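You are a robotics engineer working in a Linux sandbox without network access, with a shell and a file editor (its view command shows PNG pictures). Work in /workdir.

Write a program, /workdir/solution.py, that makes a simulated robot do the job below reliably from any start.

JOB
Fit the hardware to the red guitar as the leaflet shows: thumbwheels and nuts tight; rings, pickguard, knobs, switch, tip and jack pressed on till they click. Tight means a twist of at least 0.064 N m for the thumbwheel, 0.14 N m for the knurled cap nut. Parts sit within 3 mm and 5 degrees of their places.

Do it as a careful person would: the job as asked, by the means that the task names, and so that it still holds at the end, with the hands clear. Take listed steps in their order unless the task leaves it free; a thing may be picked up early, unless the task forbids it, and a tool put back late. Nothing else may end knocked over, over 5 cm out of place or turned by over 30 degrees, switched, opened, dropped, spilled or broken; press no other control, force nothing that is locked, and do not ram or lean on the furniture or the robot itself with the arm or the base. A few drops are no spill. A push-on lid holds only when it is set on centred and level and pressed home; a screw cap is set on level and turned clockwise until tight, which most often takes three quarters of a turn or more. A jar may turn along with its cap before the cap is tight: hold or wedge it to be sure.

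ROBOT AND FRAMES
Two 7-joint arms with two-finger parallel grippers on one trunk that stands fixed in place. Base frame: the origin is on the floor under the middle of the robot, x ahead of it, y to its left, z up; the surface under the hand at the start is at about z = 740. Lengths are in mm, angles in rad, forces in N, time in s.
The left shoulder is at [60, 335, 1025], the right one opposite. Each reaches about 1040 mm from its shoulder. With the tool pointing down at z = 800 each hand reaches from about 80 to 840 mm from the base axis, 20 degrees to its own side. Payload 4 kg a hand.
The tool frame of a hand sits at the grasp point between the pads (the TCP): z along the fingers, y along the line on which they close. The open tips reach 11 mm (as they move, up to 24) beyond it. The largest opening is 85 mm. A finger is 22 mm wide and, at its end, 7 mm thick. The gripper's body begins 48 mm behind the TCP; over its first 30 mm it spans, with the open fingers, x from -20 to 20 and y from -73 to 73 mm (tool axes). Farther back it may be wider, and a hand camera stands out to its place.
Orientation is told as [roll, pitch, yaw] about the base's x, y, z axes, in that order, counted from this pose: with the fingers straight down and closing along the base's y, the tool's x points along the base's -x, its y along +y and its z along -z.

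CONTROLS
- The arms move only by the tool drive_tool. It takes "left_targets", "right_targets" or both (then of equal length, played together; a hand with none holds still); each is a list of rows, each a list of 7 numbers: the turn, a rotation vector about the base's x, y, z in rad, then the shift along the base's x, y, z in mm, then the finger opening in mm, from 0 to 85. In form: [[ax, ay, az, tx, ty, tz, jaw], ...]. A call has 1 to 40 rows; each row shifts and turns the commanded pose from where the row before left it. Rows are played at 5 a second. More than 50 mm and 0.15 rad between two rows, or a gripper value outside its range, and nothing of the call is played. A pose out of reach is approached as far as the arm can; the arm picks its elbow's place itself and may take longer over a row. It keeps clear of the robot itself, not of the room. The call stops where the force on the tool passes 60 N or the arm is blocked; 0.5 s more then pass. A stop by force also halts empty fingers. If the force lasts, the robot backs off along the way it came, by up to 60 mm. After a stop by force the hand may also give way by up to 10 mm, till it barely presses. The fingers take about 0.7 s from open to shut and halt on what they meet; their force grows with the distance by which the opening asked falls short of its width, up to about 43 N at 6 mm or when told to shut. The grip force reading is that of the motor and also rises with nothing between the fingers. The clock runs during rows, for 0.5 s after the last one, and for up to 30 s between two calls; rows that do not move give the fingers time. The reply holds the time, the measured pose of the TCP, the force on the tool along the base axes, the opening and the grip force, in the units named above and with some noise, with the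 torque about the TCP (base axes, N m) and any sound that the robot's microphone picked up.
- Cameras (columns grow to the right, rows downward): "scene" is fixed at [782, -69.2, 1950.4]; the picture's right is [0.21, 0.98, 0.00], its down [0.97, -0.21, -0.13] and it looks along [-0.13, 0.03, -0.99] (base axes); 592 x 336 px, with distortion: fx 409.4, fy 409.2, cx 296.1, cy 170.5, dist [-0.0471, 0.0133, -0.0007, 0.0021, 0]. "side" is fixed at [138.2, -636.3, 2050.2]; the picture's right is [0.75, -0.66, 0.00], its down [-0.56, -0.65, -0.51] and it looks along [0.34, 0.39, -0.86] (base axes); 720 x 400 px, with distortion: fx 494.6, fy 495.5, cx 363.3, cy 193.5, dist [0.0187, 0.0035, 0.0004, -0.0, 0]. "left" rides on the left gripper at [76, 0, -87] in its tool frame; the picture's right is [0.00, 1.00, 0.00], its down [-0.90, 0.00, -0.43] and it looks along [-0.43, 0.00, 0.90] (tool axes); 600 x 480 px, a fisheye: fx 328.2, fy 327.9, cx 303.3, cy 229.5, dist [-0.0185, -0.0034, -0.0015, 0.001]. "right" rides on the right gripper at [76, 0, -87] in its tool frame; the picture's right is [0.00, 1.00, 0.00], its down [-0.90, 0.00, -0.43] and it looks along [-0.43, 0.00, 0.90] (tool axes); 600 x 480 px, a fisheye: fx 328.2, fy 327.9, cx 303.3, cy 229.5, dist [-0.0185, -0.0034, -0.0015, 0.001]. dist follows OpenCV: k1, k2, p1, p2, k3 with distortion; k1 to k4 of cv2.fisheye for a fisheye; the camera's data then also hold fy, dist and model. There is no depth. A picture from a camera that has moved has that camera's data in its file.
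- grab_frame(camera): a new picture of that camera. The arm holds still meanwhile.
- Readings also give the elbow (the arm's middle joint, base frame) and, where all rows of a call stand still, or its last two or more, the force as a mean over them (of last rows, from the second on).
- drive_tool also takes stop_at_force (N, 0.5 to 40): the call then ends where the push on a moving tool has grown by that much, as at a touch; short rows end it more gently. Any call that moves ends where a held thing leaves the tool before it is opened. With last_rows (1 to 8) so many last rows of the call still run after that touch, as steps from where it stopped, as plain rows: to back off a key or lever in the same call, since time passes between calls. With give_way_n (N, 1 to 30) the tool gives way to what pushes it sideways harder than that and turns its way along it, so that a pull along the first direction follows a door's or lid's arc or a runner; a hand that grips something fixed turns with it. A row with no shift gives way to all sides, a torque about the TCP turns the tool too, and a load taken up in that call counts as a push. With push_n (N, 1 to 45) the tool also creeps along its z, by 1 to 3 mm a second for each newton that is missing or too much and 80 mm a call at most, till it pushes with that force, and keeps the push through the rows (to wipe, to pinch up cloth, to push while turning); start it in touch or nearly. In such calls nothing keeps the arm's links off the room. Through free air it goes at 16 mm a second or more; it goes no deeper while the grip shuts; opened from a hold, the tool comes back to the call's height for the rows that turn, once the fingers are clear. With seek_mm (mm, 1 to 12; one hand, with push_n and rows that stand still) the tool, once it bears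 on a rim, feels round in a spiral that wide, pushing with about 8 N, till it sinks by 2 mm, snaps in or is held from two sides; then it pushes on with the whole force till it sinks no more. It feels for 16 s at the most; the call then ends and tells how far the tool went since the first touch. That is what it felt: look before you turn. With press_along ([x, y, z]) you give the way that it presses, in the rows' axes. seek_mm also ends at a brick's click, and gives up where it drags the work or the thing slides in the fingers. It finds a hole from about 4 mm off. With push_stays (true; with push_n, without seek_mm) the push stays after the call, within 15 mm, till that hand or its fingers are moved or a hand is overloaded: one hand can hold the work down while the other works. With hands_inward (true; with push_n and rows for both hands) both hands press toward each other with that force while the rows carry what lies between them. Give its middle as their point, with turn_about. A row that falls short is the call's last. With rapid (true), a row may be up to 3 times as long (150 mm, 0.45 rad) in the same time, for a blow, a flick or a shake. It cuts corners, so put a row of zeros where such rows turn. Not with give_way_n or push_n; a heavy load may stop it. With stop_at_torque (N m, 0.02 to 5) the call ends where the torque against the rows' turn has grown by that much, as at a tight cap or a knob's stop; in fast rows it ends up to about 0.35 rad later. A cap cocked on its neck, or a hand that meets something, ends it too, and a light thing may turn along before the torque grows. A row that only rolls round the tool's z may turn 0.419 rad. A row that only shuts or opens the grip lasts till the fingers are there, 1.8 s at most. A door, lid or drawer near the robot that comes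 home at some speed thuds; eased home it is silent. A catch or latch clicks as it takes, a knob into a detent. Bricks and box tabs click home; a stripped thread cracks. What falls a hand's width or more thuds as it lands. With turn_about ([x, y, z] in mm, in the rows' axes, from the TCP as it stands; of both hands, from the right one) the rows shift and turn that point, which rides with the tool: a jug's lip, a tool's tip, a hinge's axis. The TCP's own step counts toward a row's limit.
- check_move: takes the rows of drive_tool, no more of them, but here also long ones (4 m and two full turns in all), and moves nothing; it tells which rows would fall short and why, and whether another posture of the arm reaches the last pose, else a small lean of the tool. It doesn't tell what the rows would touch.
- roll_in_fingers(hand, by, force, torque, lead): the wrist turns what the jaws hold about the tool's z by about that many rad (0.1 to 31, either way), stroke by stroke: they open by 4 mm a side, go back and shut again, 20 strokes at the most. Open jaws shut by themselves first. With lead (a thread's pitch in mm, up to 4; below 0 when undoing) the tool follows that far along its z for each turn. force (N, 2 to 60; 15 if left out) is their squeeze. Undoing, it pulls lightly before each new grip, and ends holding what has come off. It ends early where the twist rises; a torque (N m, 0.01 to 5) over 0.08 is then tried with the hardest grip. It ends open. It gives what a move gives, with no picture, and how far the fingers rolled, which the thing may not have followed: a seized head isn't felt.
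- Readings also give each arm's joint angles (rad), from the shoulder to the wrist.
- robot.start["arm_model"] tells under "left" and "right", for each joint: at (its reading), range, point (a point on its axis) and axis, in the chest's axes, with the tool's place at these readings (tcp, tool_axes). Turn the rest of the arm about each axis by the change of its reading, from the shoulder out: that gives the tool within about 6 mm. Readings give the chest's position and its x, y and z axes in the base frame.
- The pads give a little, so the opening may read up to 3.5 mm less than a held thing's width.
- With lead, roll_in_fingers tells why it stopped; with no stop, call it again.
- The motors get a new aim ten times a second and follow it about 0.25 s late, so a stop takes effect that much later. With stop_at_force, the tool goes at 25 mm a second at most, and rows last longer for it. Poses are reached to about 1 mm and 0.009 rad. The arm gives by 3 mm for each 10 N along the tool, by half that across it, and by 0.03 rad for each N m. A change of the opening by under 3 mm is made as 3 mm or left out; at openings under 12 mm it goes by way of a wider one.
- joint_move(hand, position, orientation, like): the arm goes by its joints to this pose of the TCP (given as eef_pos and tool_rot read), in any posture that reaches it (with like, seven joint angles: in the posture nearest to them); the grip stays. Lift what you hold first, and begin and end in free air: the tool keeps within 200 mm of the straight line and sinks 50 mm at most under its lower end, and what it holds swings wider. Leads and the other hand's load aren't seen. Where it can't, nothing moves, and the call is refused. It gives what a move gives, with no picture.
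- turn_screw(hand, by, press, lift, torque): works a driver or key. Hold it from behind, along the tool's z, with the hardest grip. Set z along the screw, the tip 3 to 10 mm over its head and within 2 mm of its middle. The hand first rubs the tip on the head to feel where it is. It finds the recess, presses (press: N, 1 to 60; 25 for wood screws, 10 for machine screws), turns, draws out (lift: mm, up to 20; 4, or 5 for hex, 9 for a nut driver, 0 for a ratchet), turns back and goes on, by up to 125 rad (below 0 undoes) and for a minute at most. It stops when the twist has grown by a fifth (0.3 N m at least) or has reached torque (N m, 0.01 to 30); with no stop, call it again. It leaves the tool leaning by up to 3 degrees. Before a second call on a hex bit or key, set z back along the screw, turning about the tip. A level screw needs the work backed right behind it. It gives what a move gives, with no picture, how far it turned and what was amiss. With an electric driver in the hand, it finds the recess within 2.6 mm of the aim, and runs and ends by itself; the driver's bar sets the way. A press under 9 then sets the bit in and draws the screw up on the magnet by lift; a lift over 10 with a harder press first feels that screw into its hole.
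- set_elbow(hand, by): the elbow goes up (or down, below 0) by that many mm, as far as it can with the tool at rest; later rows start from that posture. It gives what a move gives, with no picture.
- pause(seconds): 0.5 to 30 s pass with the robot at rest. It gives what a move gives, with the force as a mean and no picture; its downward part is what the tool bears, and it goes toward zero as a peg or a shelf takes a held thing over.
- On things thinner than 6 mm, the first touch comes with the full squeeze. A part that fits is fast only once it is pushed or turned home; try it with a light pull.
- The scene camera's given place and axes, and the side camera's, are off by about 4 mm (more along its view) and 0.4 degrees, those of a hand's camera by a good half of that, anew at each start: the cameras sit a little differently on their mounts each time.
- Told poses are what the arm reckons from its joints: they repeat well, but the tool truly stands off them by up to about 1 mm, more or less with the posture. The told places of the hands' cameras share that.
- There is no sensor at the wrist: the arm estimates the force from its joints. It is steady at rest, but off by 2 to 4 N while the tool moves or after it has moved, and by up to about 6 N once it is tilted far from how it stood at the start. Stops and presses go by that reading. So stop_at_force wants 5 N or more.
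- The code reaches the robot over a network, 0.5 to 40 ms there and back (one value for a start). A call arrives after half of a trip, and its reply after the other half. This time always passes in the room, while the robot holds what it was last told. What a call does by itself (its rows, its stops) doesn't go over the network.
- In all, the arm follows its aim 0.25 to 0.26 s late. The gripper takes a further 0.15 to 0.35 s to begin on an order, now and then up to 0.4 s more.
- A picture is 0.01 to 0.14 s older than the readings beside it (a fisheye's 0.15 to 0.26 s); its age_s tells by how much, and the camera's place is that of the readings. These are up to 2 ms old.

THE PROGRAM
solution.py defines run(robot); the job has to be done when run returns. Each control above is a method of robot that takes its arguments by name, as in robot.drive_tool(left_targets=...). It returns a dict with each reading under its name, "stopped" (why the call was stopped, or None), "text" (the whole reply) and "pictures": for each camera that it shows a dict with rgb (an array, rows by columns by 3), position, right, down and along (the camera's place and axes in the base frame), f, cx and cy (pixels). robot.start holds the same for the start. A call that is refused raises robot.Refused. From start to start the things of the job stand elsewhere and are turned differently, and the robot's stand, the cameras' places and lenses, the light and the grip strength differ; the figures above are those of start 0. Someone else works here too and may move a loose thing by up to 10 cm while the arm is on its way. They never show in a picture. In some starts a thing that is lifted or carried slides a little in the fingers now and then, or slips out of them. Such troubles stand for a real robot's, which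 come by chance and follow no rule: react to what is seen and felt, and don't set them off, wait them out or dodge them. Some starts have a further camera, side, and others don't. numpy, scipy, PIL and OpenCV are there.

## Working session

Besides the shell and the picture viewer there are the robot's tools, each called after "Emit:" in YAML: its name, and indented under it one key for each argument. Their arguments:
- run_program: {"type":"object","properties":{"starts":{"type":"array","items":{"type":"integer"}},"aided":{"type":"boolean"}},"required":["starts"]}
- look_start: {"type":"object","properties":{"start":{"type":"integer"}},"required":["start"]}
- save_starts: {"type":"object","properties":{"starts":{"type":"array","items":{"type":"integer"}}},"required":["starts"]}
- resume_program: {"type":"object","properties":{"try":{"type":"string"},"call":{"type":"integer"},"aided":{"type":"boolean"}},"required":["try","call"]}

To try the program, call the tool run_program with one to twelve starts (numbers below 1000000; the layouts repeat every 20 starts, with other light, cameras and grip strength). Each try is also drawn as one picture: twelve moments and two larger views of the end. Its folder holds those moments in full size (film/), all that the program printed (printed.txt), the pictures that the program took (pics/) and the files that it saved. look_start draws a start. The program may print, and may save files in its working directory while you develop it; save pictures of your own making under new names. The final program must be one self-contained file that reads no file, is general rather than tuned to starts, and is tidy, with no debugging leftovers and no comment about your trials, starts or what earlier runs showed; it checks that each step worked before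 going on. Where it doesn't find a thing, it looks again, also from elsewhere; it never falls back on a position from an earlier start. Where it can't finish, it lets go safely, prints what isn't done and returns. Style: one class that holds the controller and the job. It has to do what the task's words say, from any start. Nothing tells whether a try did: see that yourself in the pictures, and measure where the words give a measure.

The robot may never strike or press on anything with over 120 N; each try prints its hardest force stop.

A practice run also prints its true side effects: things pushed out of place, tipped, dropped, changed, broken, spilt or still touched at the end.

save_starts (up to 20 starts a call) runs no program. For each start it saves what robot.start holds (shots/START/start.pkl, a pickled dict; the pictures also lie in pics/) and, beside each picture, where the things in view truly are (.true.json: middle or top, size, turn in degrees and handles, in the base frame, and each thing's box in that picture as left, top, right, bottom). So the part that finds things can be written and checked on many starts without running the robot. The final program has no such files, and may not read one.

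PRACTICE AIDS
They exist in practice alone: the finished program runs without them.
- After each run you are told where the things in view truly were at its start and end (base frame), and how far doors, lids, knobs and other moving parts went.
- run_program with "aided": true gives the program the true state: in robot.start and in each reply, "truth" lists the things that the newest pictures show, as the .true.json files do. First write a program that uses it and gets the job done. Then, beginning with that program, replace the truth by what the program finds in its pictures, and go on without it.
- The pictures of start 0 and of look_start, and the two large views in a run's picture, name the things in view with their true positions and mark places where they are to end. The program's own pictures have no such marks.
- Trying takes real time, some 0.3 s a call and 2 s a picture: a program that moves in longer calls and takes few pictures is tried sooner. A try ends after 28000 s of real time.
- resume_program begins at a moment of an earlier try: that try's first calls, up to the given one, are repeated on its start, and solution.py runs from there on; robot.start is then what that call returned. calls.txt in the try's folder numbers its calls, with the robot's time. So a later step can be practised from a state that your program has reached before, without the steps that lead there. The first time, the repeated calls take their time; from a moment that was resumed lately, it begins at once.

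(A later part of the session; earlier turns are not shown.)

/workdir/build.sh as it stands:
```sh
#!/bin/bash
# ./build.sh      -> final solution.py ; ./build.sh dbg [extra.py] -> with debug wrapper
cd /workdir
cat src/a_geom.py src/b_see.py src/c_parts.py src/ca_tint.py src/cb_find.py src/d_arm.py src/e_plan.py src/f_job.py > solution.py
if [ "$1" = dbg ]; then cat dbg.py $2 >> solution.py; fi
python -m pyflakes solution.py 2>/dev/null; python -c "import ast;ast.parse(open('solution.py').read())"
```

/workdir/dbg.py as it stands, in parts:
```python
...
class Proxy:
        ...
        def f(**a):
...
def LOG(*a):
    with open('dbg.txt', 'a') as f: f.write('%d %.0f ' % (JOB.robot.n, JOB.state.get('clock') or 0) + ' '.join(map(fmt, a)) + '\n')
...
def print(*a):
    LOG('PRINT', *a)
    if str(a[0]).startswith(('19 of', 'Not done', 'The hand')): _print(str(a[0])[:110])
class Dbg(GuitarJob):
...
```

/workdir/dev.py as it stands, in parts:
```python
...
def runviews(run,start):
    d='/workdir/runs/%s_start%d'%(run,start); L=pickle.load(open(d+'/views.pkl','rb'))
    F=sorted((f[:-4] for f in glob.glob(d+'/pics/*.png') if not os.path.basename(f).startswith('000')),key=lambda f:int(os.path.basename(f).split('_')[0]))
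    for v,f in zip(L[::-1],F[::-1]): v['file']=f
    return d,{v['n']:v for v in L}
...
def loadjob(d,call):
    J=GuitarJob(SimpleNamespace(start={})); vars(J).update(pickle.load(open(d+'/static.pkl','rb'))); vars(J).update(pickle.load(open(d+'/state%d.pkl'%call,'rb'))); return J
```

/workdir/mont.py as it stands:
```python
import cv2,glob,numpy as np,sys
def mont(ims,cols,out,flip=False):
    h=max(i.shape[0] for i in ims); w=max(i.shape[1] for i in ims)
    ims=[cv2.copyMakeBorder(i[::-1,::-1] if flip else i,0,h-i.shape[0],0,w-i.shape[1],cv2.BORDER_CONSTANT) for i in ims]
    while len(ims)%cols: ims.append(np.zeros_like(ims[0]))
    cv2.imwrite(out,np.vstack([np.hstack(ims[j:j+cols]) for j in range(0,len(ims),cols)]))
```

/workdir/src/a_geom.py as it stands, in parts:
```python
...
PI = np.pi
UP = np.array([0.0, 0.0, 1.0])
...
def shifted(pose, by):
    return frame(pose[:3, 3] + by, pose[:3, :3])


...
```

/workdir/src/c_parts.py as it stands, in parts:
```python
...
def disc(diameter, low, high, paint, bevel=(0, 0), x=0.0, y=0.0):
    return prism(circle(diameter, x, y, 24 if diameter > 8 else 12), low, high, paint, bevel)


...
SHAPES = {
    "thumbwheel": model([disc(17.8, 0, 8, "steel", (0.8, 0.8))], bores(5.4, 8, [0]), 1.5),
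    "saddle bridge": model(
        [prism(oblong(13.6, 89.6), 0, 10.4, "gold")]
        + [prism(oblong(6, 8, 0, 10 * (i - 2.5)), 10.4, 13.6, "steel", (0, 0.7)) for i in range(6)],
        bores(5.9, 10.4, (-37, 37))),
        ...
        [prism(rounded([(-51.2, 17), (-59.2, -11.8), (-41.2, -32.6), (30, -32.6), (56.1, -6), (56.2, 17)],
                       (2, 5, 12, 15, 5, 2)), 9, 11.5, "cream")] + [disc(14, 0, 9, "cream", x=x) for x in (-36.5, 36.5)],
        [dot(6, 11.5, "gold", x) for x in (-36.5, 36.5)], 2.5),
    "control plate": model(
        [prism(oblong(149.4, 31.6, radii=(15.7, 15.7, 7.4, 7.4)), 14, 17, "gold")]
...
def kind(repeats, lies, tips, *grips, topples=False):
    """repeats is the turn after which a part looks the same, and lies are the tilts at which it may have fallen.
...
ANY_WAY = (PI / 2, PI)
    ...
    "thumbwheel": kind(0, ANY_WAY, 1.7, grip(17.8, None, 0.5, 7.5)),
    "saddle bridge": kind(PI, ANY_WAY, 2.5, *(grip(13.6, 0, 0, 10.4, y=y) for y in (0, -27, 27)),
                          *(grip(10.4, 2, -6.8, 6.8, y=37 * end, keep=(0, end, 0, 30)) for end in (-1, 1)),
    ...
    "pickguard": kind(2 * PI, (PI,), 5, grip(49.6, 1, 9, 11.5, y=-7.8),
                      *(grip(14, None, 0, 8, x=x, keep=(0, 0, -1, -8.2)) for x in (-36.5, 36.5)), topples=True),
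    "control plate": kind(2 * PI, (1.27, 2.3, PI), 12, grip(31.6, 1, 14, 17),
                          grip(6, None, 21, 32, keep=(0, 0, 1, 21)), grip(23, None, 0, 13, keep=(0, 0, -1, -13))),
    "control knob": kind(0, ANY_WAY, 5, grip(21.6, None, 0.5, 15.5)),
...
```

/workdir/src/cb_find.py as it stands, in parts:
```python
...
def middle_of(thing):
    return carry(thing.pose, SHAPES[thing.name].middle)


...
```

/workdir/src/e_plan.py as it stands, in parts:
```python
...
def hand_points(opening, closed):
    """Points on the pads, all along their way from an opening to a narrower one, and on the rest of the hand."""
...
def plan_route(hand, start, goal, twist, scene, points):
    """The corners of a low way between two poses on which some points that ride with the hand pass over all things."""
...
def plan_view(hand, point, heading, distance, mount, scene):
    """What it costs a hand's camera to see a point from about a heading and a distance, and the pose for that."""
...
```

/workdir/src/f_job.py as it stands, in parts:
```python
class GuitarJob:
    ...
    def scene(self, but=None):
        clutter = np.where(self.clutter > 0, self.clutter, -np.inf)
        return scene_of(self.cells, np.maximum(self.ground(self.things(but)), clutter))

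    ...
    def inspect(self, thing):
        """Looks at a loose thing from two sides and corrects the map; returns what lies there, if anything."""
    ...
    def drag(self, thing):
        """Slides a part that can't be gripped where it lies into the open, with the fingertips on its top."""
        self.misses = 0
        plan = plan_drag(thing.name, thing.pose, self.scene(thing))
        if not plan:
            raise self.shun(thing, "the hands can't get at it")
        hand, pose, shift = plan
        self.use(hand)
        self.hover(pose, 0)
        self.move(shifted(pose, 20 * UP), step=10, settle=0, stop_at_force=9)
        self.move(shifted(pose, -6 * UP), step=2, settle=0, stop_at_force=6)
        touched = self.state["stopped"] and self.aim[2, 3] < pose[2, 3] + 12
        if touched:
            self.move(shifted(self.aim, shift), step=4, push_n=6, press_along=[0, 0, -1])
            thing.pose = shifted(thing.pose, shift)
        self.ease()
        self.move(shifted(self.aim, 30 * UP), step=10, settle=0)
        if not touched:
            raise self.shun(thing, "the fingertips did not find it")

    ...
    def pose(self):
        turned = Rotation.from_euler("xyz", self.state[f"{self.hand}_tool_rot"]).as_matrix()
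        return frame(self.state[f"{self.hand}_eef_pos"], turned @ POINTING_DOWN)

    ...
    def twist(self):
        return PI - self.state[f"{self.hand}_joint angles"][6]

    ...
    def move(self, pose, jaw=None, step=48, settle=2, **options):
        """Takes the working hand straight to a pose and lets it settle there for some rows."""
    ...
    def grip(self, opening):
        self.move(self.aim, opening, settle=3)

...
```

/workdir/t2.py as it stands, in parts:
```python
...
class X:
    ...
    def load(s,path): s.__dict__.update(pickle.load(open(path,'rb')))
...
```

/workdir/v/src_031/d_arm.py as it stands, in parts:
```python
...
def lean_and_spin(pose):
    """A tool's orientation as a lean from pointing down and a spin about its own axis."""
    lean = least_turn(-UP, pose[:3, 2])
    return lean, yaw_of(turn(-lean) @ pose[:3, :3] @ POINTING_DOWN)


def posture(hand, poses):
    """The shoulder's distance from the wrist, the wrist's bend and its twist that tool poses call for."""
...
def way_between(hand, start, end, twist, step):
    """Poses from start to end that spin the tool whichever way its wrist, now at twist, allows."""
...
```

```bash
cd /workdir && cat dbg.py x2.py x4.py; cat u11.py; cat both.sh; cat lg.sh sm.sh
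```

```text
# ---- development wrapper (not part of the final program) ----
import pickle, time, os, json, traceback
cv2.setNumThreads(1)
CAP, DROP = 3600, 0.0
class Proxy:
    def __init__(s, robot): s.r = robot; s.start = robot.start; s.Refused = robot.Refused; s.n = 0
    def __getattr__(s, k):
        def f(**a):
            try: r = getattr(s.r, k)(**a)
            except s.Refused as e: LOG('REFUSED', k, str(e)[:200]); raise
            s.n += 1
            if (r.get('clock') or 0) > CAP: raise SystemExit
            if k == 'grab_frame' and r.get('truth'): JOB.__class__.truth = r['truth']
            if k == 'joint_move': LOG('   joint_move', np.array(r[JOB.hand + '_joint angles']))
            if r.get('heard'): LOG('   heard', r['heard'])
            if r.get('stopped') and 'as much as was asked' not in r['stopped']: LOG('   stopped', r['stopped'][:200])
            if k == 'roll_in_fingers': LOG('   rolled', r.get('fingers rolled'), r.get('strokes'), 'by', round(a['by'], 1), (inverse(JOB.guitar) @ frame(r[JOB.hand + '_eef_pos']))[:3, 3], r[JOB.hand + '_contact_force'])
            ex = {q: v for q, v in r.items() if not q.startswith(('left', 'right', 'chest', 'stopped', 'fingers r', 'strokes')) and q not in ('text', 'pictures', 'truth', 'clock', 'heard', 'taken') and v is not None}
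            if ex: LOG('   extra', str(ex)[:260])
            return r
        return f
def fmt(x):
    if isinstance(x, (float, np.floating)): return '%.2f' % x
    if isinstance(x, np.ndarray): return '[' + ' '.join('%.1f' % v for v in x.ravel()) + ']'
    return str(x)
def LOG(*a):
    with open('dbg.txt', 'a') as f: f.write('%d %.0f ' % (JOB.robot.n, JOB.state.get('clock') or 0) + ' '.join(map(fmt, a)) + '\n')
def desc(t): return '%s %s y%.0f t%.0f s%.2f' % (t.name, fmt(carry(t.pose, SHAPES[t.name].middle)), np.degrees(yaw_of(t.pose)), np.degrees(tilt_of(t.pose)), t.sure)
_print = print
def print(*a):
    LOG('PRINT', *a)
    if str(a[0]).startswith(('19 of', 'Not done', 'The hand')): _print(str(a[0])[:110])
class Dbg(GuitarJob):
    views = []; truth = None; dropping = False; dropped = set()
    def look(s):
        v = super().look(); s.views.append(dict(n=s.robot.n, hand=s.hand, pose=v.pose, tool=v.tool, jaw=s.width(), guitar=s.guitar, load=s.load and (s.load.name, s.load.held))); return v
    def snap(s):
        d = {k: v for k, v in vars(s).items() if k not in ('robot', 'state', 'cells', 'table', 'free', 'clutter')}
        pickle.dump(d, open('state%d.pkl' % s.robot.n, 'wb')); pickle.dump(s.views, open('views.pkl', 'wb'))
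    def survey(s):
        if os.path.exists('/workdir/resume.json') and not s.robot.start.get('clock') == 0:
            r = json.load(open('/workdir/resume.json'))
            vars(s).update(pickle.load(open(r['dir'] + '/static.pkl', 'rb'))); vars(s).update(pickle.load(open(r['dir'] + '/state%d.pkl' % r['call'], 'rb'))); s.robot.n = r['call']
            s.skip = len(s.fitted)
        else:
            super().survey(); s.skip = 0
            LOG('guitar', s.guitar[:3, 3], np.degrees(yaw_of(s.guitar)), 'cpu', time.process_time())
            for t in s.loose: LOG('  ', desc(t))
        pickle.dump({k: getattr(s, k) for k in ('cells', 'table', 'free', 'clutter')}, open('static.pkl', 'wb'))
    def install(s, step):
        if s.skip: s.skip -= 1; return
        LOG('== STEP', len(s.fitted) + 1, step.name, 'cpu', time.process_time()); s.snap(); super().install(step)
    def inspect(s, t):
        r = super().inspect(t); LOG(' inspect', desc(t), '->', r and desc(r), r and np.array(r.terms) * 10, r and ['%s t%.0f y%.0f %.2f' % (q.name[:5], np.degrees(tilt_of(q.pose)), np.degrees(yaw_of(q.pose)), q.sure) for q in s.report if q.name != r.name or q.pose[:3, 2] @ r.pose[:3, 2] < .8 or (KINDS[r.name].repeats > 4 and q.pose[:3, 0] @ r.pose[:3, 0] < 0)][:1]); s.report = (); return r
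    def discover(s, views, where, name=None):
        if name is None: return super().discover(views, where)
        LOG(' search', name, len(views)); old = list(s.loose); super().discover(views, where, name)
        LOG('   truth', [(q.get('centre'), q.get('tilt')) for q in (s.truth['things'] if isinstance(s.truth, dict) else s.truth or ()) if name in str(q.get('name'))])
        for t in s.loose:
            if not any(t is o for o in old): LOG('   new', desc(t))
    def take_hold(s, t, p):
        g = t.pose @ p.grasp; LOG(' pick', p.hand, 'pitch', np.degrees(np.arctan2(-g[2, 0], -g[2, 2])), 'cost', p.cost, 'open', p.opening, 'to', p.spot[:3, 3] if hasattr(p, 'spot') else 'seat', 'q3', s.state[p.hand + '_joint angles'][2])
        super().take_hold(t, p); LOG('   width', s.load.width, 'held', s.load.held[:3, 3])
    def sight_load(s, v):
        r = super().sight_load(v); d = inverse(s.load.gripped); LOG('   load slid', *r, (s.load.held - s.load.gripped)[:3, 3], np.degrees(turn_of(s.load.held @ d))); s.views[-1]['load'] = (s.load.name, s.load.held); return r
    def sight_guitar(s, v, o):
        g = s.guitar; r = super().sight_guitar(v, o); r = r and fit(s.guitar_shape(), s.guitar, [v], (1e-4,) * 6, (2,), o)[1]; p = carry(inverse(g), o[0][1][:3, 3]); LOG('   guitar', r, carry(s.guitar, p) - carry(g, p)); s.views[-1]['guitar'] = s.guitar; return r
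    def push(s, f, **o):
        super().push(f, **o); LOG('   push', f, o or '', s.load and (inverse(s.guitar) @ s.pose() @ s.load.held)[:3, 3], s.state[s.hand + '_contact_force'])
    def confirm(s, step, *a):
        try: super().confirm(step, *a)
        finally: LOG('   confirm', *getattr(s, 'report', ()))
    def drag(s, t):
        p = plan_drag(t.name, t.pose, s.scene(t)); LOG(' DRAG', desc(t), p and (p[0], p[1][:3, 3], p[1][:3, 2], p[2])); super().drag(t)
    def set_down(s, p):
        super().set_down(p); LOG('   set down', desc(s.loose[-1]))
    def travel(s, goal):
        if s.load and DROP and len(s.fitted) not in s.dropped:
            s.dropped.add(len(s.fitted)); s.__class__.dice = np.random.default_rng(int(abs(s.aim[0, 3]) * 1000)); s.__class__.dropping = s.dice.random() < DROP
        try: super().travel(goal)
        finally: s.__class__.dropping = False
    def move(s, pose, *a, **k):
        if s.dropping and s.load and length((pose - s.aim)[:2, 3]) > 100:
            P = way_between(s.hand, s.aim, pose, s.twist(), 28); n = int(s.dice.integers(3, 11)); P = [*P, P[-1], P[-1], P[-1]][:n + 2]; w = s.width()
            rows = [[*map(float, turn_of(q @ inverse(p))), *map(float, (q - p)[:3, 3]), 0.0 if i < len(P) - 4 else min(w + 14, 85)] for i, (p, q) in enumerate(zip(P, P[1:]))]
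            s.hear(s.robot.drive_tool(**{s.hand + '_targets': rows})); s.aim = s.pose(); s.jaw = rows[-1][-1]
            LOG(' DROP', s.load.name, s.aim[:3, 3], carry(inverse(s.guitar), s.aim[:3, 3])); s.load, s.last_seen = None, np.r_[s.aim[:2, 3], TABLE + BOARD]
            raise RuntimeError('dropped on purpose')
        r = super().move(pose, *a, **k)
        if k.get('stop_at_force') == 9 and length(s.pose()[:3, 3] - pose[:3, 3]) > 2.5 or 'push_n' in k and k.get('step') == 4: LOG('   short', s.pose()[:3, 3] - pose[:3, 3], s.state[s.hand + '_contact_force'], str(s.state['stopped'])[:60], s.state[s.hand + '_joint angles'])
        return r
def run(robot):
    global JOB
    JOB = Dbg(Proxy(robot))
    try: JOB.run()
    except SystemExit: _print('CAP')
    except Exception: LOG(traceback.format_exc()); _print(traceback.format_exc()[-600:])
    finally: JOB.snap(); LOG('END cpu', time.process_time())
DROP, CAP = 0.4, 5000


# test of the righting manoeuvres: parts are put down the wrong way on purpose, then made ready for fitting
CAP = 4000
def spoil(s, step, rng, mode):
    thing = s.locate(step.name); name = step.name; shape = SHAPES[name]; scene = s.scene(thing)
    hand = 'left' if thing.pose[1, 3] > 0 else 'right'
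    plans = plan_moves(hand, name, thing.pose, scene, 0, False)
    for p in sorted(plans, key=lambda p: p.cost + (-3 if mode == 'flip' else 3) * (PI - tilt_of(p.grasp)))[:6]:
        S = spots(hand, name, p.hold, p.held, p.rest, scene, thing.pose[:3, 3], hand)
        if not S: continue
        line = p.held[1, :3]; best = None
        for spot in S[:40:4]:
            m = carry(spot, shape.middle)
            for side in (1, -1):
                R = turn(side * (1.95 if 'pickup' not in name or 'ring' in name else 2.5) * line) if mode == 'flip' else turn(side * (1.15 if name != 'control plate' else rng.uniform(1.2, 1.9)) * shape.long)
                for yaw in (0, PI):
                    P = frame(m, spot[:3, :3] @ turn((0, 0, yaw)) @ R) @ frame(-shape.middle); T = P @ inverse(p.held)
                    up = max(6 - room(scene, P, shape.skin), 5 - hand_room(scene, T, 85, p.width, True)); T = shifted(T, up * UP)
                    c = strain(hand, T, 50) + 0.03 * up + slant_cost(T)
                    if np.isfinite(c) and (best is None or c < best[0]): best = c, T, m, up
        if best:
            p.spot = S[0]; s.take_hold(thing, p); s.lift(False); s.travel(best[1]); s.load = None; s.grip(85); s.move(shifted(s.aim, 40 * UP)); s.last_seen = best[2]
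            LOG(' DROP', name, s.aim[:3, 3], mode, 'up', best[3]); return True
    LOG('   cannot spoil', name, mode)
def trial(s):
    s.survey(); rng = np.random.default_rng(int(abs(s.guitar[0, 3]) * 100)); Dbg.fit_part = lambda s, *a: LOG(' READY', desc(a[1]), [(q.get('centre'), q.get('tilt')) for q in (s.truth['things'] if isinstance(s.truth, dict) else s.truth or ()) if a[1].name in str(q.get('name'))])
    for k, mode in ((2, 'roll'), (3, 'roll'), (9, 'flip'), (11, 'flip'), (12, 'roll'), (2, 'flip'), (3, 'flip'), (6 + int(rng.integers(3)), 'flip')):
        try:
            LOG('== SPOIL', STEPS[k].name, mode)
            if s.load: s.put_aside()
            if spoil(s, STEPS[k], rng, mode): s.install(STEPS[k])
        except (RuntimeError, LookupError, s.robot.Refused) as e: LOG('PRINT FAILED', e)
    s.finish()
Dbg.run = trial
"""replay of the first inspection of each step; compares with the log. usage: u11.py k K run [regex]"""
from dev import *
import sys,re,time
cv2.setNumThreads(1)
k,K=int(sys.argv[1]),int(sys.argv[2]); R=[]
for d in sorted(glob.glob('/workdir/runs/%s_start*'%sys.argv[3]))[k::K]:
    L=open(d+'/dbg.txt').read().split('\n'); s=int(d.split('start')[1]); _,V=runviews(sys.argv[3],s)
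    for i,l in enumerate(L):
        if '== STEP' not in l: continue
        nxt=next((m for m in L[i+1:i+4] if 'joint_move' not in m),'')
        m=re.search(r'^(\d+) \d+  inspect (.*?) \[(.*?)\] .*? -> (.*?) \[(.*?)\] y(\S+) t(\d+) s(\S+)',nxt)
        if not m or not os.path.exists(d+'/state%s.pkl'%l.split()[0]): continue
        if len(sys.argv)>4 and not re.search(sys.argv[4],'%d/%s %s'%(s,m[1],m[2])): continue
        J=loadjob(d,int(l.split()[0])); p=np.array(m[3].split(),float)
        for t in J.loose: t.first=getattr(t,'first',False)
        t=min(J.loose,key=lambda t:length(middle_of(t)-p))
        views=[loadview(d,V[n]) for n in sorted(V) if n<=int(m[1])][-2:] if 0 else [loadview(d,V[n]) for n in [n for n in sorted(V) if n<=int(m[1])][-2:]]
        it=iter(views); J.look_at=lambda *a: next(it)
        t0=time.time(); r=J.inspect(t); dt=time.time()-t0
        e=length(middle_of(r)-np.array(m[5].split(),float)) if r else 99
        dy=abs(wrap((np.radians(float(m[6]))-yaw_of(r.pose))*(2 if KINDS[r.name].repeats==PI else 1)))/(2 if KINDS[r.name].repeats==PI else 1) if r and KINDS[r.name].repeats else 0
        R.append((e,dt,r.sure/float(m[8]) if r else 0))
        if not r or r.name!=m[4] or e>0.8 or abs(np.degrees(tilt_of(r.pose))-int(m[7]))>4 or dy>0.04 or r.sure<0.75*float(m[8]):
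            print(s,m[1],m[4],m[5],'y',m[6],'t',m[7],'s',m[8],'->',r and '%s e%.1f y%.0f t%.0f s%.2f'%(r.name,e,np.degrees(yaw_of(r.pose)),np.degrees(tilt_of(r.pose)),r.sure),r and np.round(r.terms,2),flush=True)
R=np.array(R); print('z',len(R),np.median(R,0).round(2),R.max(0).round(1))
#!/bin/bash
# both.sh script [args]: runs two halves
export OMP_NUM_THREADS=1 OPENBLAS_NUM_THREADS=1
s=$1; shift
timeout 560 python $s 0 2 "$@" > v/h0.txt 2>&1 & timeout 560 python $s 1 2 "$@" > v/h1.txt 2>&1; wait; cat v/h0.txt v/h1.txt | sort | cut -c1-${W:-200}
#!/bin/bash
# lg.sh run start step [lines]
awk -v s="STEP $3 " 'index($0,"== STEP"){p=index($0,s)>0} p' /workdir/runs/$1_start$2/dbg.txt | cut -c1-${5:-190} | head -${4:-60}
#!/bin/bash
# sm.sh run start : compact trouble summary
grep -E "== STEP|PRINT (The|Not)|DRAG|DROP|Traceback" /workdir/runs/$1_start$2/dbg.txt | awk '/== STEP/{h=$1" STEP "$5" "$6" "$7; next} {if(h){print h; h=""} n=$1; $1="";$2=""; t=$0; if ($3=="DRAG") t=" DRAG"; if(t!=p){print "   " n $0; } p=t}' | grep -v "on purpose" | cut -c1-${3:-130}
```

```bash
cd /workdir && cp -r src v/src_032 && python - <<'E'
import re
def sub(f, a, b, n=1):
    s=open('src/'+f).read(); assert s.count(a)>=1,(f,a); 
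    if n==1: assert s.count(a)==1,(f,a,s.count(a))
    open('src/'+f,'w').write(s.replace(a,b))
# 1 pickguard
sub('c_parts.py','''(2, 5, 12, 15, 5, 2)), 9, 11.5, "cream")] + [disc(14, 0, 9, "cream", x=x) for x in (-36.5, 36.5)],
''','''(2, 5, 12, 15, 5, 2)), 9, 11.5, "cream")]
        + [disc(d, 0, 9, "black", x=x, y=y) for d, x, y in ((11.3, -36.5, 0), (11.3, 36.5, 0), (9, 0, -22))],
''')
sub('c_parts.py','grip(14, None, 0, 8, x=x, keep=(0, 0, -1, -8.2))','grip(11.3, None, 0, 8, x=x, keep=(0, 0, -1, -8.2))')
# 2 bridge
sub('c_parts.py','"saddle bridge": kind(PI, ANY_WAY, 2.5,','"saddle bridge": kind(PI, (PI / 2, 2.42, PI), 2.5,')
# 3 plate
sub('c_parts.py','grip(6, None, 21, 32, keep=(0, 0, 1, 21))','grip(6, None, 23, 32, keep=(0, 0, 1, 23))')
# 6 drag
sub('f_job.py','self.move(shifted(pose, -6 * UP), step=2','self.move(shifted(pose, -11 * UP), step=2')
E
sed -n 1,60p u12.py; cat dev.py
```

```text
"""planner chains for long parts in wrong lies. usage: u12.py k K range"""
from u5 import *
LONG=[2,3,9,10,11,12]
def case2(seed):
    rng=np.random.default_rng(seed)
    d=DIRS[rng.integers(len(DIRS))]; S=states(d); k=LONG[seed%6]
    J=loadjob(d,S[k]); step=STEPS[k]; name=step.name
    for t in J.loose: t.first=False
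    mine=[t for t in J.loose if t.name==name]
    if not mine: return None
    t=mine[0]; sc=J.scene(t); seat=J.seat(step); a=middle_of(t)[:2]; b=seat[:2,3]; lies=KINDS[name].lies
    lean=lies[1+rng.integers(len(lies)-1)]
    for _ in range(600):
        rest=[p for p in PATTERNS if p.name==name][lies.index(lean)].rest
        xy=a+(b-a)*rng.uniform(0,1)+rng.normal(0,30,2); yaw=rng.uniform(0,2*PI)
        z=look_up(sc.heights,sc.cells,np.r_[xy,0][None])[0]
        if z not in (TABLE,TABLE+BOARD,TABLE+BODY): continue
        P=level(*xy,z,yaw)@rest; sk=carry(P,SHAPES[name].skin); h=look_up(sc.heights,sc.cells,sk)
        if (h<=sk[:,2]+0.3).all() and (h==z).mean()>0.6: t.pose=P; return J,t,step,d
if __name__=='__main__':
    k,K=int(sys.argv[1]),int(sys.argv[2]); seeds=list(eval(sys.argv[3])); ok=tot=0
    for seed in [s for i,s in enumerate(seeds) if (i//6)%K==k]:
        c=case2(seed)
        if not c: continue
        J,t,step,d=c; sc,seat=J.scene(t),J.seat(step); tot+=1; log=[flatten(J,t)]; t0=time.time()
        for n in range(6):
            if best_fitting(t.name,t.pose,seat,sc): ok+=1; break
            p=plan_staging(t.name,t.pose,seat,sc,0)
            if p:
                g=t.pose@p.grasp; put=p.spot@inverse(p.held); tl=lambda P:np.degrees(np.arccos(-P[2,2]))
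                log.append('%s g%d c%.1f pick%.0f put%.0f z%.0f->t%.0f'%(p.hand[0],[i for i,h in enumerate(KINDS[t.name].grips) if h is p.hold][0],p.cost,tl(g),tl(put),put[2,3],np.degrees(tilt_of(p.spot))))
                t.pose=settled(t.name,toppled(t.name,p.spot)); continue
            p=plan_drag(t.name,t.pose,sc)
            if not p: log.append('STUCK'); break
            log.append('drag%.0f'%length(p[2]))
            t.pose=settled(t.name,rests(SHAPES[t.name],shifted(t.pose,p[2]),SimpleNamespace(cells=sc.cells,ground=np.maximum(sc.heights,TABLE),tops=np.maximum(sc.heights,TABLE)))[0])
        else: log.append('LOOP')
        print(log[0],seed,'|'.join(log[1:]),'%.0fs'%(time.time()-t0),flush=True)
    print('z',ok,'of',tot)
import pickle,glob,os
for f in sorted(glob.glob('/workdir/src/[a-f]*.py')): exec(compile(open(f).read(),f,'exec'))
from mont import mont
def draw(view,shape,pose,im=None,k=3,col=(255,0,255),others=()):
    if im is None: im=cv2.resize(view.image[:,:,::-1],None,fx=k,fy=k,interpolation=cv2.INTER_CUBIC).clip(0,255).astype(np.uint8)
    idx,pts,_=visible_edges(shape,pose,view,others)
    uv=project(view,pts)
    for u in uv:
        if np.abs(u).max()<2000: cv2.circle(im,tuple(np.round(((u+.5)*k-.5)*16).astype(int)),16 if k>1 else 8,col,-1,cv2.LINE_AA,4)
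    return im
def crop(view,shape,pose,n=300,pad=1.25,others=(),dots=True):
    c=carry(pose,shape.middle); u=project(view,c[None])[0]; r=pad*shape.radius*330/length(c-view.pose[:3,3]); k=n/(2*r)
    M=np.array([[k,0,n/2-k*u[0]],[0,k,n/2-k*u[1]]])
    im=cv2.warpAffine(view.image[:,:,::-1],M,(n,n),flags=cv2.INTER_CUBIC).clip(0,255).astype(np.uint8)
    if dots:
        f=seek_edges(shape,pose,view,2,others)
        for p in f.pixels@M[:,:2].T+M[:,2]: cv2.circle(im,tuple(np.round(p*16).astype(int)),16,(255,0,255),-1,cv2.LINE_AA,4)
    return im
def cornermask(v):
    y,x=np.mgrid[:480,:600]; v.clear[np.hypot(x-v.centre[0],y-v.centre[1])>325]=0; v.clear[:3]=0; v.clear[-3:]=0; v.clear[:,:3]=0; v.clear[:,-3:]=0
def viewof(p):
    v=make_view(p); place_view(v,p['pose']); gripper_shade(v,p["tool"],p["jaw"]); read_tints(v); v.tag=p['tag']; v.cam=p['cam']; return v
def survey(s):
    L,T=pickle.load(open('/workdir/v/survey%d.pkl'%s,'rb')); return [viewof(p) for p in L],T
import json
def runviews(run,start):
    d='/workdir/runs/%s_start%d'%(run,start); L=pickle.load(open(d+'/views.pkl','rb'))
    F=sorted((f[:-4] for f in glob.glob(d+'/pics/*.png') if not os.path.basename(f).startswith('000')),key=lambda f:int(os.path.basename(f).split('_')[0]))
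    for v,f in zip(L[::-1],F[::-1]): v['file']=f
    return d,{v['n']:v for v in L}
def loadview(d,m):
    f=m['file']; p=json.load(open(f+'.json')); p['rgb']=cv2.imread(f+'.png')[:,:,::-1]
    v=make_view(p); place_view(v,m['pose']); gripper_shade(v,m['tool'],m['jaw']); read_tints(v); v.tool=m['tool']; v.meta=m; return v
def loadjob(d,call):
    J=GuitarJob(SimpleNamespace(start={})); vars(J).update(pickle.load(open(d+'/static.pkl','rb'))); vars(J).update(pickle.load(open(d+'/state%d.pkl'%call,'rb'))); return J
```

```bash
cd /workdir && sed -n '/^78[0-9] /,/^91[0-9] /p' runs/038_start141/dbg.txt | cut -c1-220 | head -50; sed -n 781,800p runs/038_start141/calls.txt | cut -c1-300
```

```text
781 1775  search covered pickup 14
781 1775    truth [([742.0, 617.0, 15.0], 180)]
781 1775    new covered pickup [393.5 517.4 762.9] y-93 t91 s0.04
786 1799 PRINT The covered pickup: the arm does not get there
791 1803 PRINT The covered pickup: the arm does not get there
796 1807 PRINT The covered pickup: the arm does not get there
801 1810 PRINT The covered pickup: the arm does not get there
806 1814 PRINT The covered pickup: the arm does not get there
811 1818 PRINT The covered pickup: the arm does not get there
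816 1822 PRINT The covered pickup: the arm does not get there
821 1825 PRINT The covered pickup: the arm does not get there
826 1829 PRINT The covered pickup: the arm does not get there
831 1833 PRINT The covered pickup: the arm does not get there
836 1836 PRINT The covered pickup: the arm does not get there
841 1840 PRINT The covered pickup: the arm does not get there
846 1844 PRINT The covered pickup: the arm does not get there
851 1848 PRINT The covered pickup: the arm does not get there
856 1851 PRINT The covered pickup: the arm does not get there
861 1855 PRINT The covered pickup: the arm does not get there
866 1859 PRINT The covered pickup: the arm does not get there
871 1862 PRINT The covered pickup: the arm does not get there
876 1866 PRINT The covered pickup: the arm does not get there
881 1870 PRINT The covered pickup: the arm does not get there
886 1874 PRINT The covered pickup: the arm does not get there
891 1877 PRINT The covered pickup: the arm does not get there
896 1881 PRINT The covered pickup: the arm does not get there
901 1885 PRINT The covered pickup: the arm does not get there
906 1888 PRINT The covered pickup: the arm does not get there
906 1888 PRINT FAILED the covered pickup could not be fitted
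909 1898    joint_move [-1.3 0.2 -0.7 1.8 0.2 1.2 2.2]
909 1913 END cpu 296.98
781 1775.0 s grab_frame
782 1796.4 s drive_tool
783 1797.1 s drive_tool
784 1797.9 s drive_tool
785 1798.6 s drive_tool
786 1799.3 s drive_tool
787 1800.1 s drive_tool
788 1800.9 s drive_tool
789 1801.6 s drive_tool
790 1802.3 s drive_tool
791 1803.0 s drive_tool
792 1803.8 s drive_tool
793 1804.6 s drive_tool
794 1805.3 s drive_tool
795 1806.0 s drive_tool
796 1806.8 s drive_tool
797 1807.5 s drive_tool
798 1808.3 s drive_tool
799 1809.0 s drive_tool
800 1809.7 s drive_tool
```

```bash
cd /workdir && ls runs/038_start141 | head -30; cat > w4.py <<'E'
from dev import *
d,V=runviews('038',141)
for n in sorted(V)[-4:]: print(n,V[n]['hand'],V[n]['tool'][:3,3].round(),V[n]['tool'][:3,2].round(2),[np.round(x,2) for x in posture(V[n]['hand'],V[n]['tool'])])
S=sorted(int(f.split('state')[-1][:-4]) for f in glob.glob(d+'/state*.pkl')); print(S)
J=loadjob(d,S[-1])
t=[t for t in J.loose if t.name=='covered pickup']; print([(middle_of(x),x.sure) for x in t])
t=t[0]
middle, radius = middle_of(t), SHAPES[t.name].radius
heading = np.arctan2(*t.pose[1::-1, 2])
for by in (0,PI):
    c,p=plan_view('left',middle,heading+by,125+.8*radius,J.mounts['left'],J.scene()); print(c,p[:3,3].round(),p[:3,2].round(2),[np.round(x,2) for x in posture('left',p)],lean_and_spin(p))
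    a=V[sorted(V)[-1]]['tool']
    print([(q[:3,3].round(),[np.round(x,2) for x in posture('left',q)]) for q in plan_route('left',a,p,posture('left',a)[2],J.scene(),np.vstack(hand_points(85,0)))])
E
python w4.py; sed -n 770,784p runs/038_start141/calls.txt
```

```text
calls.txt
dbg.txt
film
film.png
pics
printed.txt
solution.py
state119.pkl
state148.pkl
state314.pkl
state468.pkl
state522.pkl
state574.pkl
state60.pkl
state89.pkl
state909.pkl
static.pkl
views.pkl
775 left [512. 362. 926.] [-0.21  0.13 -0.97] [np.float64(556.01), np.float64(1.42), np.float64(3.03)]
777 left [675. 402. 906.] [-0. -0. -1.] [np.float64(648.03), np.float64(1.38), np.float64(3.87)]
779 left [645. 230. 926.] [-0.06 -0.24 -0.97] [np.float64(637.51), np.float64(1.35), np.float64(4.77)]
781 left [463. 223. 925.] [ 0.17 -0.18 -0.97] [np.float64(405.36), np.float64(0.66), np.float64(5.87)]
[60, 89, 119, 148, 314, 468, 522, 574, 909]
[(array([393.47385475, 517.40030002, 762.85758143]), 0.03865649004014778)]
0.90032019606704 [364. 566. 819.] [ 0.12 -0.21 -0.97] [np.float64(409.95), np.float64(0.68), np.float64(1.6)] (array([-0.21650635, -0.125     ,  0.        ]), np.float64(2.0943951023931953))
[(array([463., 223., 925.]), [np.float64(405.36), np.float64(0.66), np.float64(5.87)]), (array([463., 223., 925.]), [np.float64(405.36), np.float64(0.66), np.float64(5.87)]), (array([364., 566., 825.]), [np.float64(411.29), np.float64(0.7), np.float64(1.59)]), (array([364., 566., 825.]), [np.float64(411.29), np.float64(0.7), np.float64(1.59)])]
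0.7498987664367223 [378. 572. 819.] [ 0.06 -0.24 -0.97] [np.float64(440.95), np.float64(0.8), np.float64(1.39)] (array([-0.24148146, -0.06470476,  0.        ]), np.float64(1.832595714594046))
[(array([463., 223., 925.]), [np.float64(405.36), np.float64(0.66), np.float64(5.87)]), (array([463., 223., 925.]), [np.float64(405.36), np.float64(0.66), np.float64(5.87)]), (array([378., 572., 825.]), [np.float64(442.23), np.float64(0.82), np.float64(1.38)]), (array([378., 572., 825.]), [np.float64(442.23), np.float64(0.82), np.float64(1.38)])]
770 1762.0 s drive_tool
771 1762.0 s grab_frame
772 1764.6 s drive_tool
773 1764.7 s grab_frame
774 1767.3 s drive_tool
775 1767.3 s grab_frame
776 1770.0 s drive_tool
777 1770.0 s grab_frame
778 1772.3 s drive_tool
779 1772.3 s grab_frame
780 1774.9 s drive_tool
781 1775.0 s grab_frame
782 1796.4 s drive_tool
783 1797.1 s drive_tool
784 1797.9 s drive_tool
```

```bash
cd /workdir && cat > x5.py <<'E'
def trial(s):
    d='/workdir/runs/038_start141'
    vars(s).update(pickle.load(open(d + '/static.pkl', 'rb'))); vars(s).update(pickle.load(open(d + '/state909.pkl', 'rb')))
    s.hand='left'; s.aim=s.pose(); s.jaw=85.
    LOG('start', s.aim[:3,3], np.array(s.state['left_joint angles']))
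    hear=s.hear
    def h(r): hear(r); LOG('TEXT', r['text'][:400].replace('\n',' | '), np.array(r['left_joint angles']), s.pose()[:3,3])
    s.hear=h
    mv=s.move
    def m(p,*a,**k): LOG('MOVE', s.aim[:3,3], p[:3,3], len(way_between(s.hand,s.aim,p,s.twist(),48))); mv(p,*a,**k)
    s.move=m
    t=[t for t in s.loose if t.name=='covered pickup'][0]
    try: s.inspect(t)
    except RuntimeError as e: LOG('E',e)
Dbg.run=trial
E
./build.sh dbg x5.py
```

```text
(no output)
```

Emit:
resume_program:
  try: "038_start141"
  call: 781

```text
start 141: the program crashed; ended at 1784 s after 5 calls; force stops 0; side effects: gt neck on the floor; picture: runs/039_start141/film.png
truly, at the start (base frame, mm): painted guitar middle [465.0, -98.0, 773.0], turned -88.0 degrees; covered pickup middle [302.0, 419.0, 755.0], turned -27.0 degrees; twin-coil pickup middle [288.0, 241.0, 762.0], turned -75.0 degrees; slim pickup middle [266.0, 155.0, 755.0], turned 11.0 degrees; control plate middle [511.0, 168.0, 764.0], turned 0.0 degrees; saddle bridge middle [419.0, -366.0, 755.0], turned -102.0 degrees; tailpiece bar middle [333.0, -466.0, 756.0], turned -76.0 degrees; pickup ring middle [481.0, 333.0, 752.0], turned -52.0 degrees; pickup ring middle [454.0, 242.0, 752.0], turned -90.0 degrees; control knob middle [439.0, -435.0, 756.0], turned -90.0 degrees; control knob middle [633.0, -410.0, 748.0], turned -154.0 degrees; control knob middle [635.0, -469.0, 748.0], turned 144.0 degrees; pickguard middle [612.0, 367.0, 749.0], turned -105.0 degrees; thumbwheel middle [346.0, -417.0, 752.0], turned -132.0 degrees; knurled cap nut middle [341.0, -594.0, 747.0], turned 60.0 degrees; thumbwheel middle [473.0, -602.0, 744.0], turned 104.0 degrees
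truly, at the end (base frame, mm): painted guitar middle [465.0, -98.0, 773.0], turned -88.0 degrees; covered pickup middle [742.0, 617.0, 15.0], turned 165.0 degrees; twin-coil pickup middle [288.0, 240.0, 762.0], turned -75.0 degrees; slim pickup middle [546.0, 292.0, 763.0], turned -15.0 degrees; control plate middle [475.0, 211.0, 764.0], turned 165.0 degrees; saddle bridge middle [685.0, -361.0, 747.0], turned 66.0 degrees; tailpiece bar middle [337.0, -727.0, 748.0], turned -45.0 degrees; pickup ring middle [481.0, 333.0, 752.0], turned -52.0 degrees; pickup ring middle [395.0, 525.0, 744.0], turned 87.0 degrees; control knob middle [439.0, -435.0, 756.0], turned -90.0 degrees; control knob middle [633.0, -410.0, 748.0], turned -154.0 degrees; control knob middle [635.0, -469.0, 748.0], turned 144.0 degrees; pickguard middle [704.0, 457.0, 746.0], turned 50.0 degrees; thumbwheel middle [346.0, -417.0, 752.0], turned -132.0 degrees; knurled cap nut middle [341.0, -594.0, 747.0], turned 60.0 degrees; thumbwheel middle [473.0, -602.0, 744.0], turned 104.0 degrees
Traceback (most recent call last):
  File "solution.py", line 2204, in run
    finally: JOB.snap(); LOG('END cpu', time.process_time())
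             ~~~~~~~~^^
  File "solution.py", line 2145, in snap
    pickle.dump(d, open('state%d.pkl' % s.robot.n, 'wb')); pickle.dump(s.views, open('views.pkl', 'wb'))
    ~~~~~~~~~~~^^^^^^^^^^^^^^^^^^^^^^^^^^^^^^^^^^^^^^^^^^
AttributeError: Can't get local object 'trial.<locals>.h'
```

```bash
cd /workdir && cut -c1-700 runs/039_start141/dbg.txt
```

```text
0 1775 start [462.6 223.1 925.0] [-2.1 -1.0 -1.3 2.0 -1.2 1.6 -1.3]
0 1775 MOVE [462.6 223.1 925.0] [364.0 566.2 825.2] 26
1 1780 TEXT clock: 1780.3 | left_eef_pos: [380.9, 512.9, 840.0] | left_tool_rot: [0.121, 0.225, 2.622] | left_contact_force: [-0.1, -0.3, 1.0] | left_wrist_torque: [0.19, -0.12, 0.08] | left_grip_width: 83.5 | left_grasp_force: 0.1 | left_joint angles: [-3.061, -1.192, -1.487, 2.026, -1.241, 1.728, 2.477] | left_elbow: [450.9, 287.3, 1174.0] | left hand out of reach, approached as far as the arm can: row 22 (row 22: joint 1 at [-3.1 -1.2 -1.5 2.0 -1.2 1.7 2.5] [380.9 512.9 840.0]
1 1780 MOVE [380.9 512.9 840.0] [364.0 566.2 825.2] 5
2 1781 TEXT clock: 1781.1 | left_eef_pos: [380.4, 513.7, 840.0] | left_tool_rot: [0.11, 0.225, 2.602] | left_contact_force: [-0.8, -0.4, -0.7] | left_wrist_torque: [0.11, -0.3, -0.06] | left_grip_width: 83.5 | left_grasp_force: 0.1 | left_joint angles: [-3.058, -1.131, -1.545, 2.03, -1.216, 1.648, 2.471] | left_elbow: [441.1, 287.0, 1198.1] | left hand out of reach, approached as far as the arm can: row 1 (row 1: joint 1 at it [-3.1 -1.1 -1.5 2.0 -1.2 1.6 2.5] [380.4 513.7 840.0]
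2 1781 MOVE [380.4 513.7 840.0] [364.0 566.2 819.5] 5
3 1782 TEXT clock: 1782.0 | left_eef_pos: [380.8, 515.5, 839.7] | left_tool_rot: [0.103, 0.225, 2.578] | left_contact_force: [-0.9, -1.7, 0.2] | left_wrist_torque: [0.38, -0.27, -0.02] | left_grip_width: 83.5 | left_grasp_force: 0.0 | left_joint angles: [-3.061, -1.138, -1.539, 2.026, -1.22, 1.653, 2.496] | left_elbow: [442.0, 287.0, 1195.0] | left hand out of reach, approached as far as the arm can: row 1 (row 1: joint 1 at i [-3.1 -1.1 -1.5 2.0 -1.2 1.7 2.5] [380.8 515.5 839.7]
3 1782 MOVE [380.8 515.5 839.7] [364.0 566.2 819.5] 5
4 1783 TEXT clock: 1782.8 | left_eef_pos: [382.4, 516.4, 839.2] | left_tool_rot: [0.098, 0.227, 2.557] | left_contact_force: [0.2, -0.9, 0.0] | left_wrist_torque: [0.31, -0.04, 0.01] | left_grip_width: 83.5 | left_grasp_force: 0.0 | left_joint angles: [-3.061, -1.138, -1.543, 2.021, -1.222, 1.651, 2.513] | left_elbow: [442.0, 288.1, 1194.9] | left hand out of reach, approached as far as the arm can: row 1 (row 1: joint 1 at it [-3.1 -1.1 -1.5 2.0 -1.2 1.7 2.5] [382.4 516.4 839.2]
4 1783 MOVE [382.4 516.4 839.2] [364.0 566.2 819.5] 5
5 1784 TEXT clock: 1783.5 | left_eef_pos: [381.9, 516.3, 838.2] | left_tool_rot: [0.091, 0.231, 2.536] | left_contact_force: [0.0, -1.6, -0.1] | left_wrist_torque: [0.37, -0.16, 0.04] | left_grip_width: 83.5 | left_grasp_force: 0.2 | left_joint angles: [-3.061, -1.147, -1.536, 2.026, -1.23, 1.658, 2.539] | left_elbow: [444.0, 287.1, 1192.0] | left hand out of reach, approached as far as the arm can: row 1 (row 1: joint 1 at it [-3.1 -1.1 -1.5 2.0 -1.2 1.7 2.5] [381.9 516.3 838.2]
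5 1784 E the arm does not get there
```

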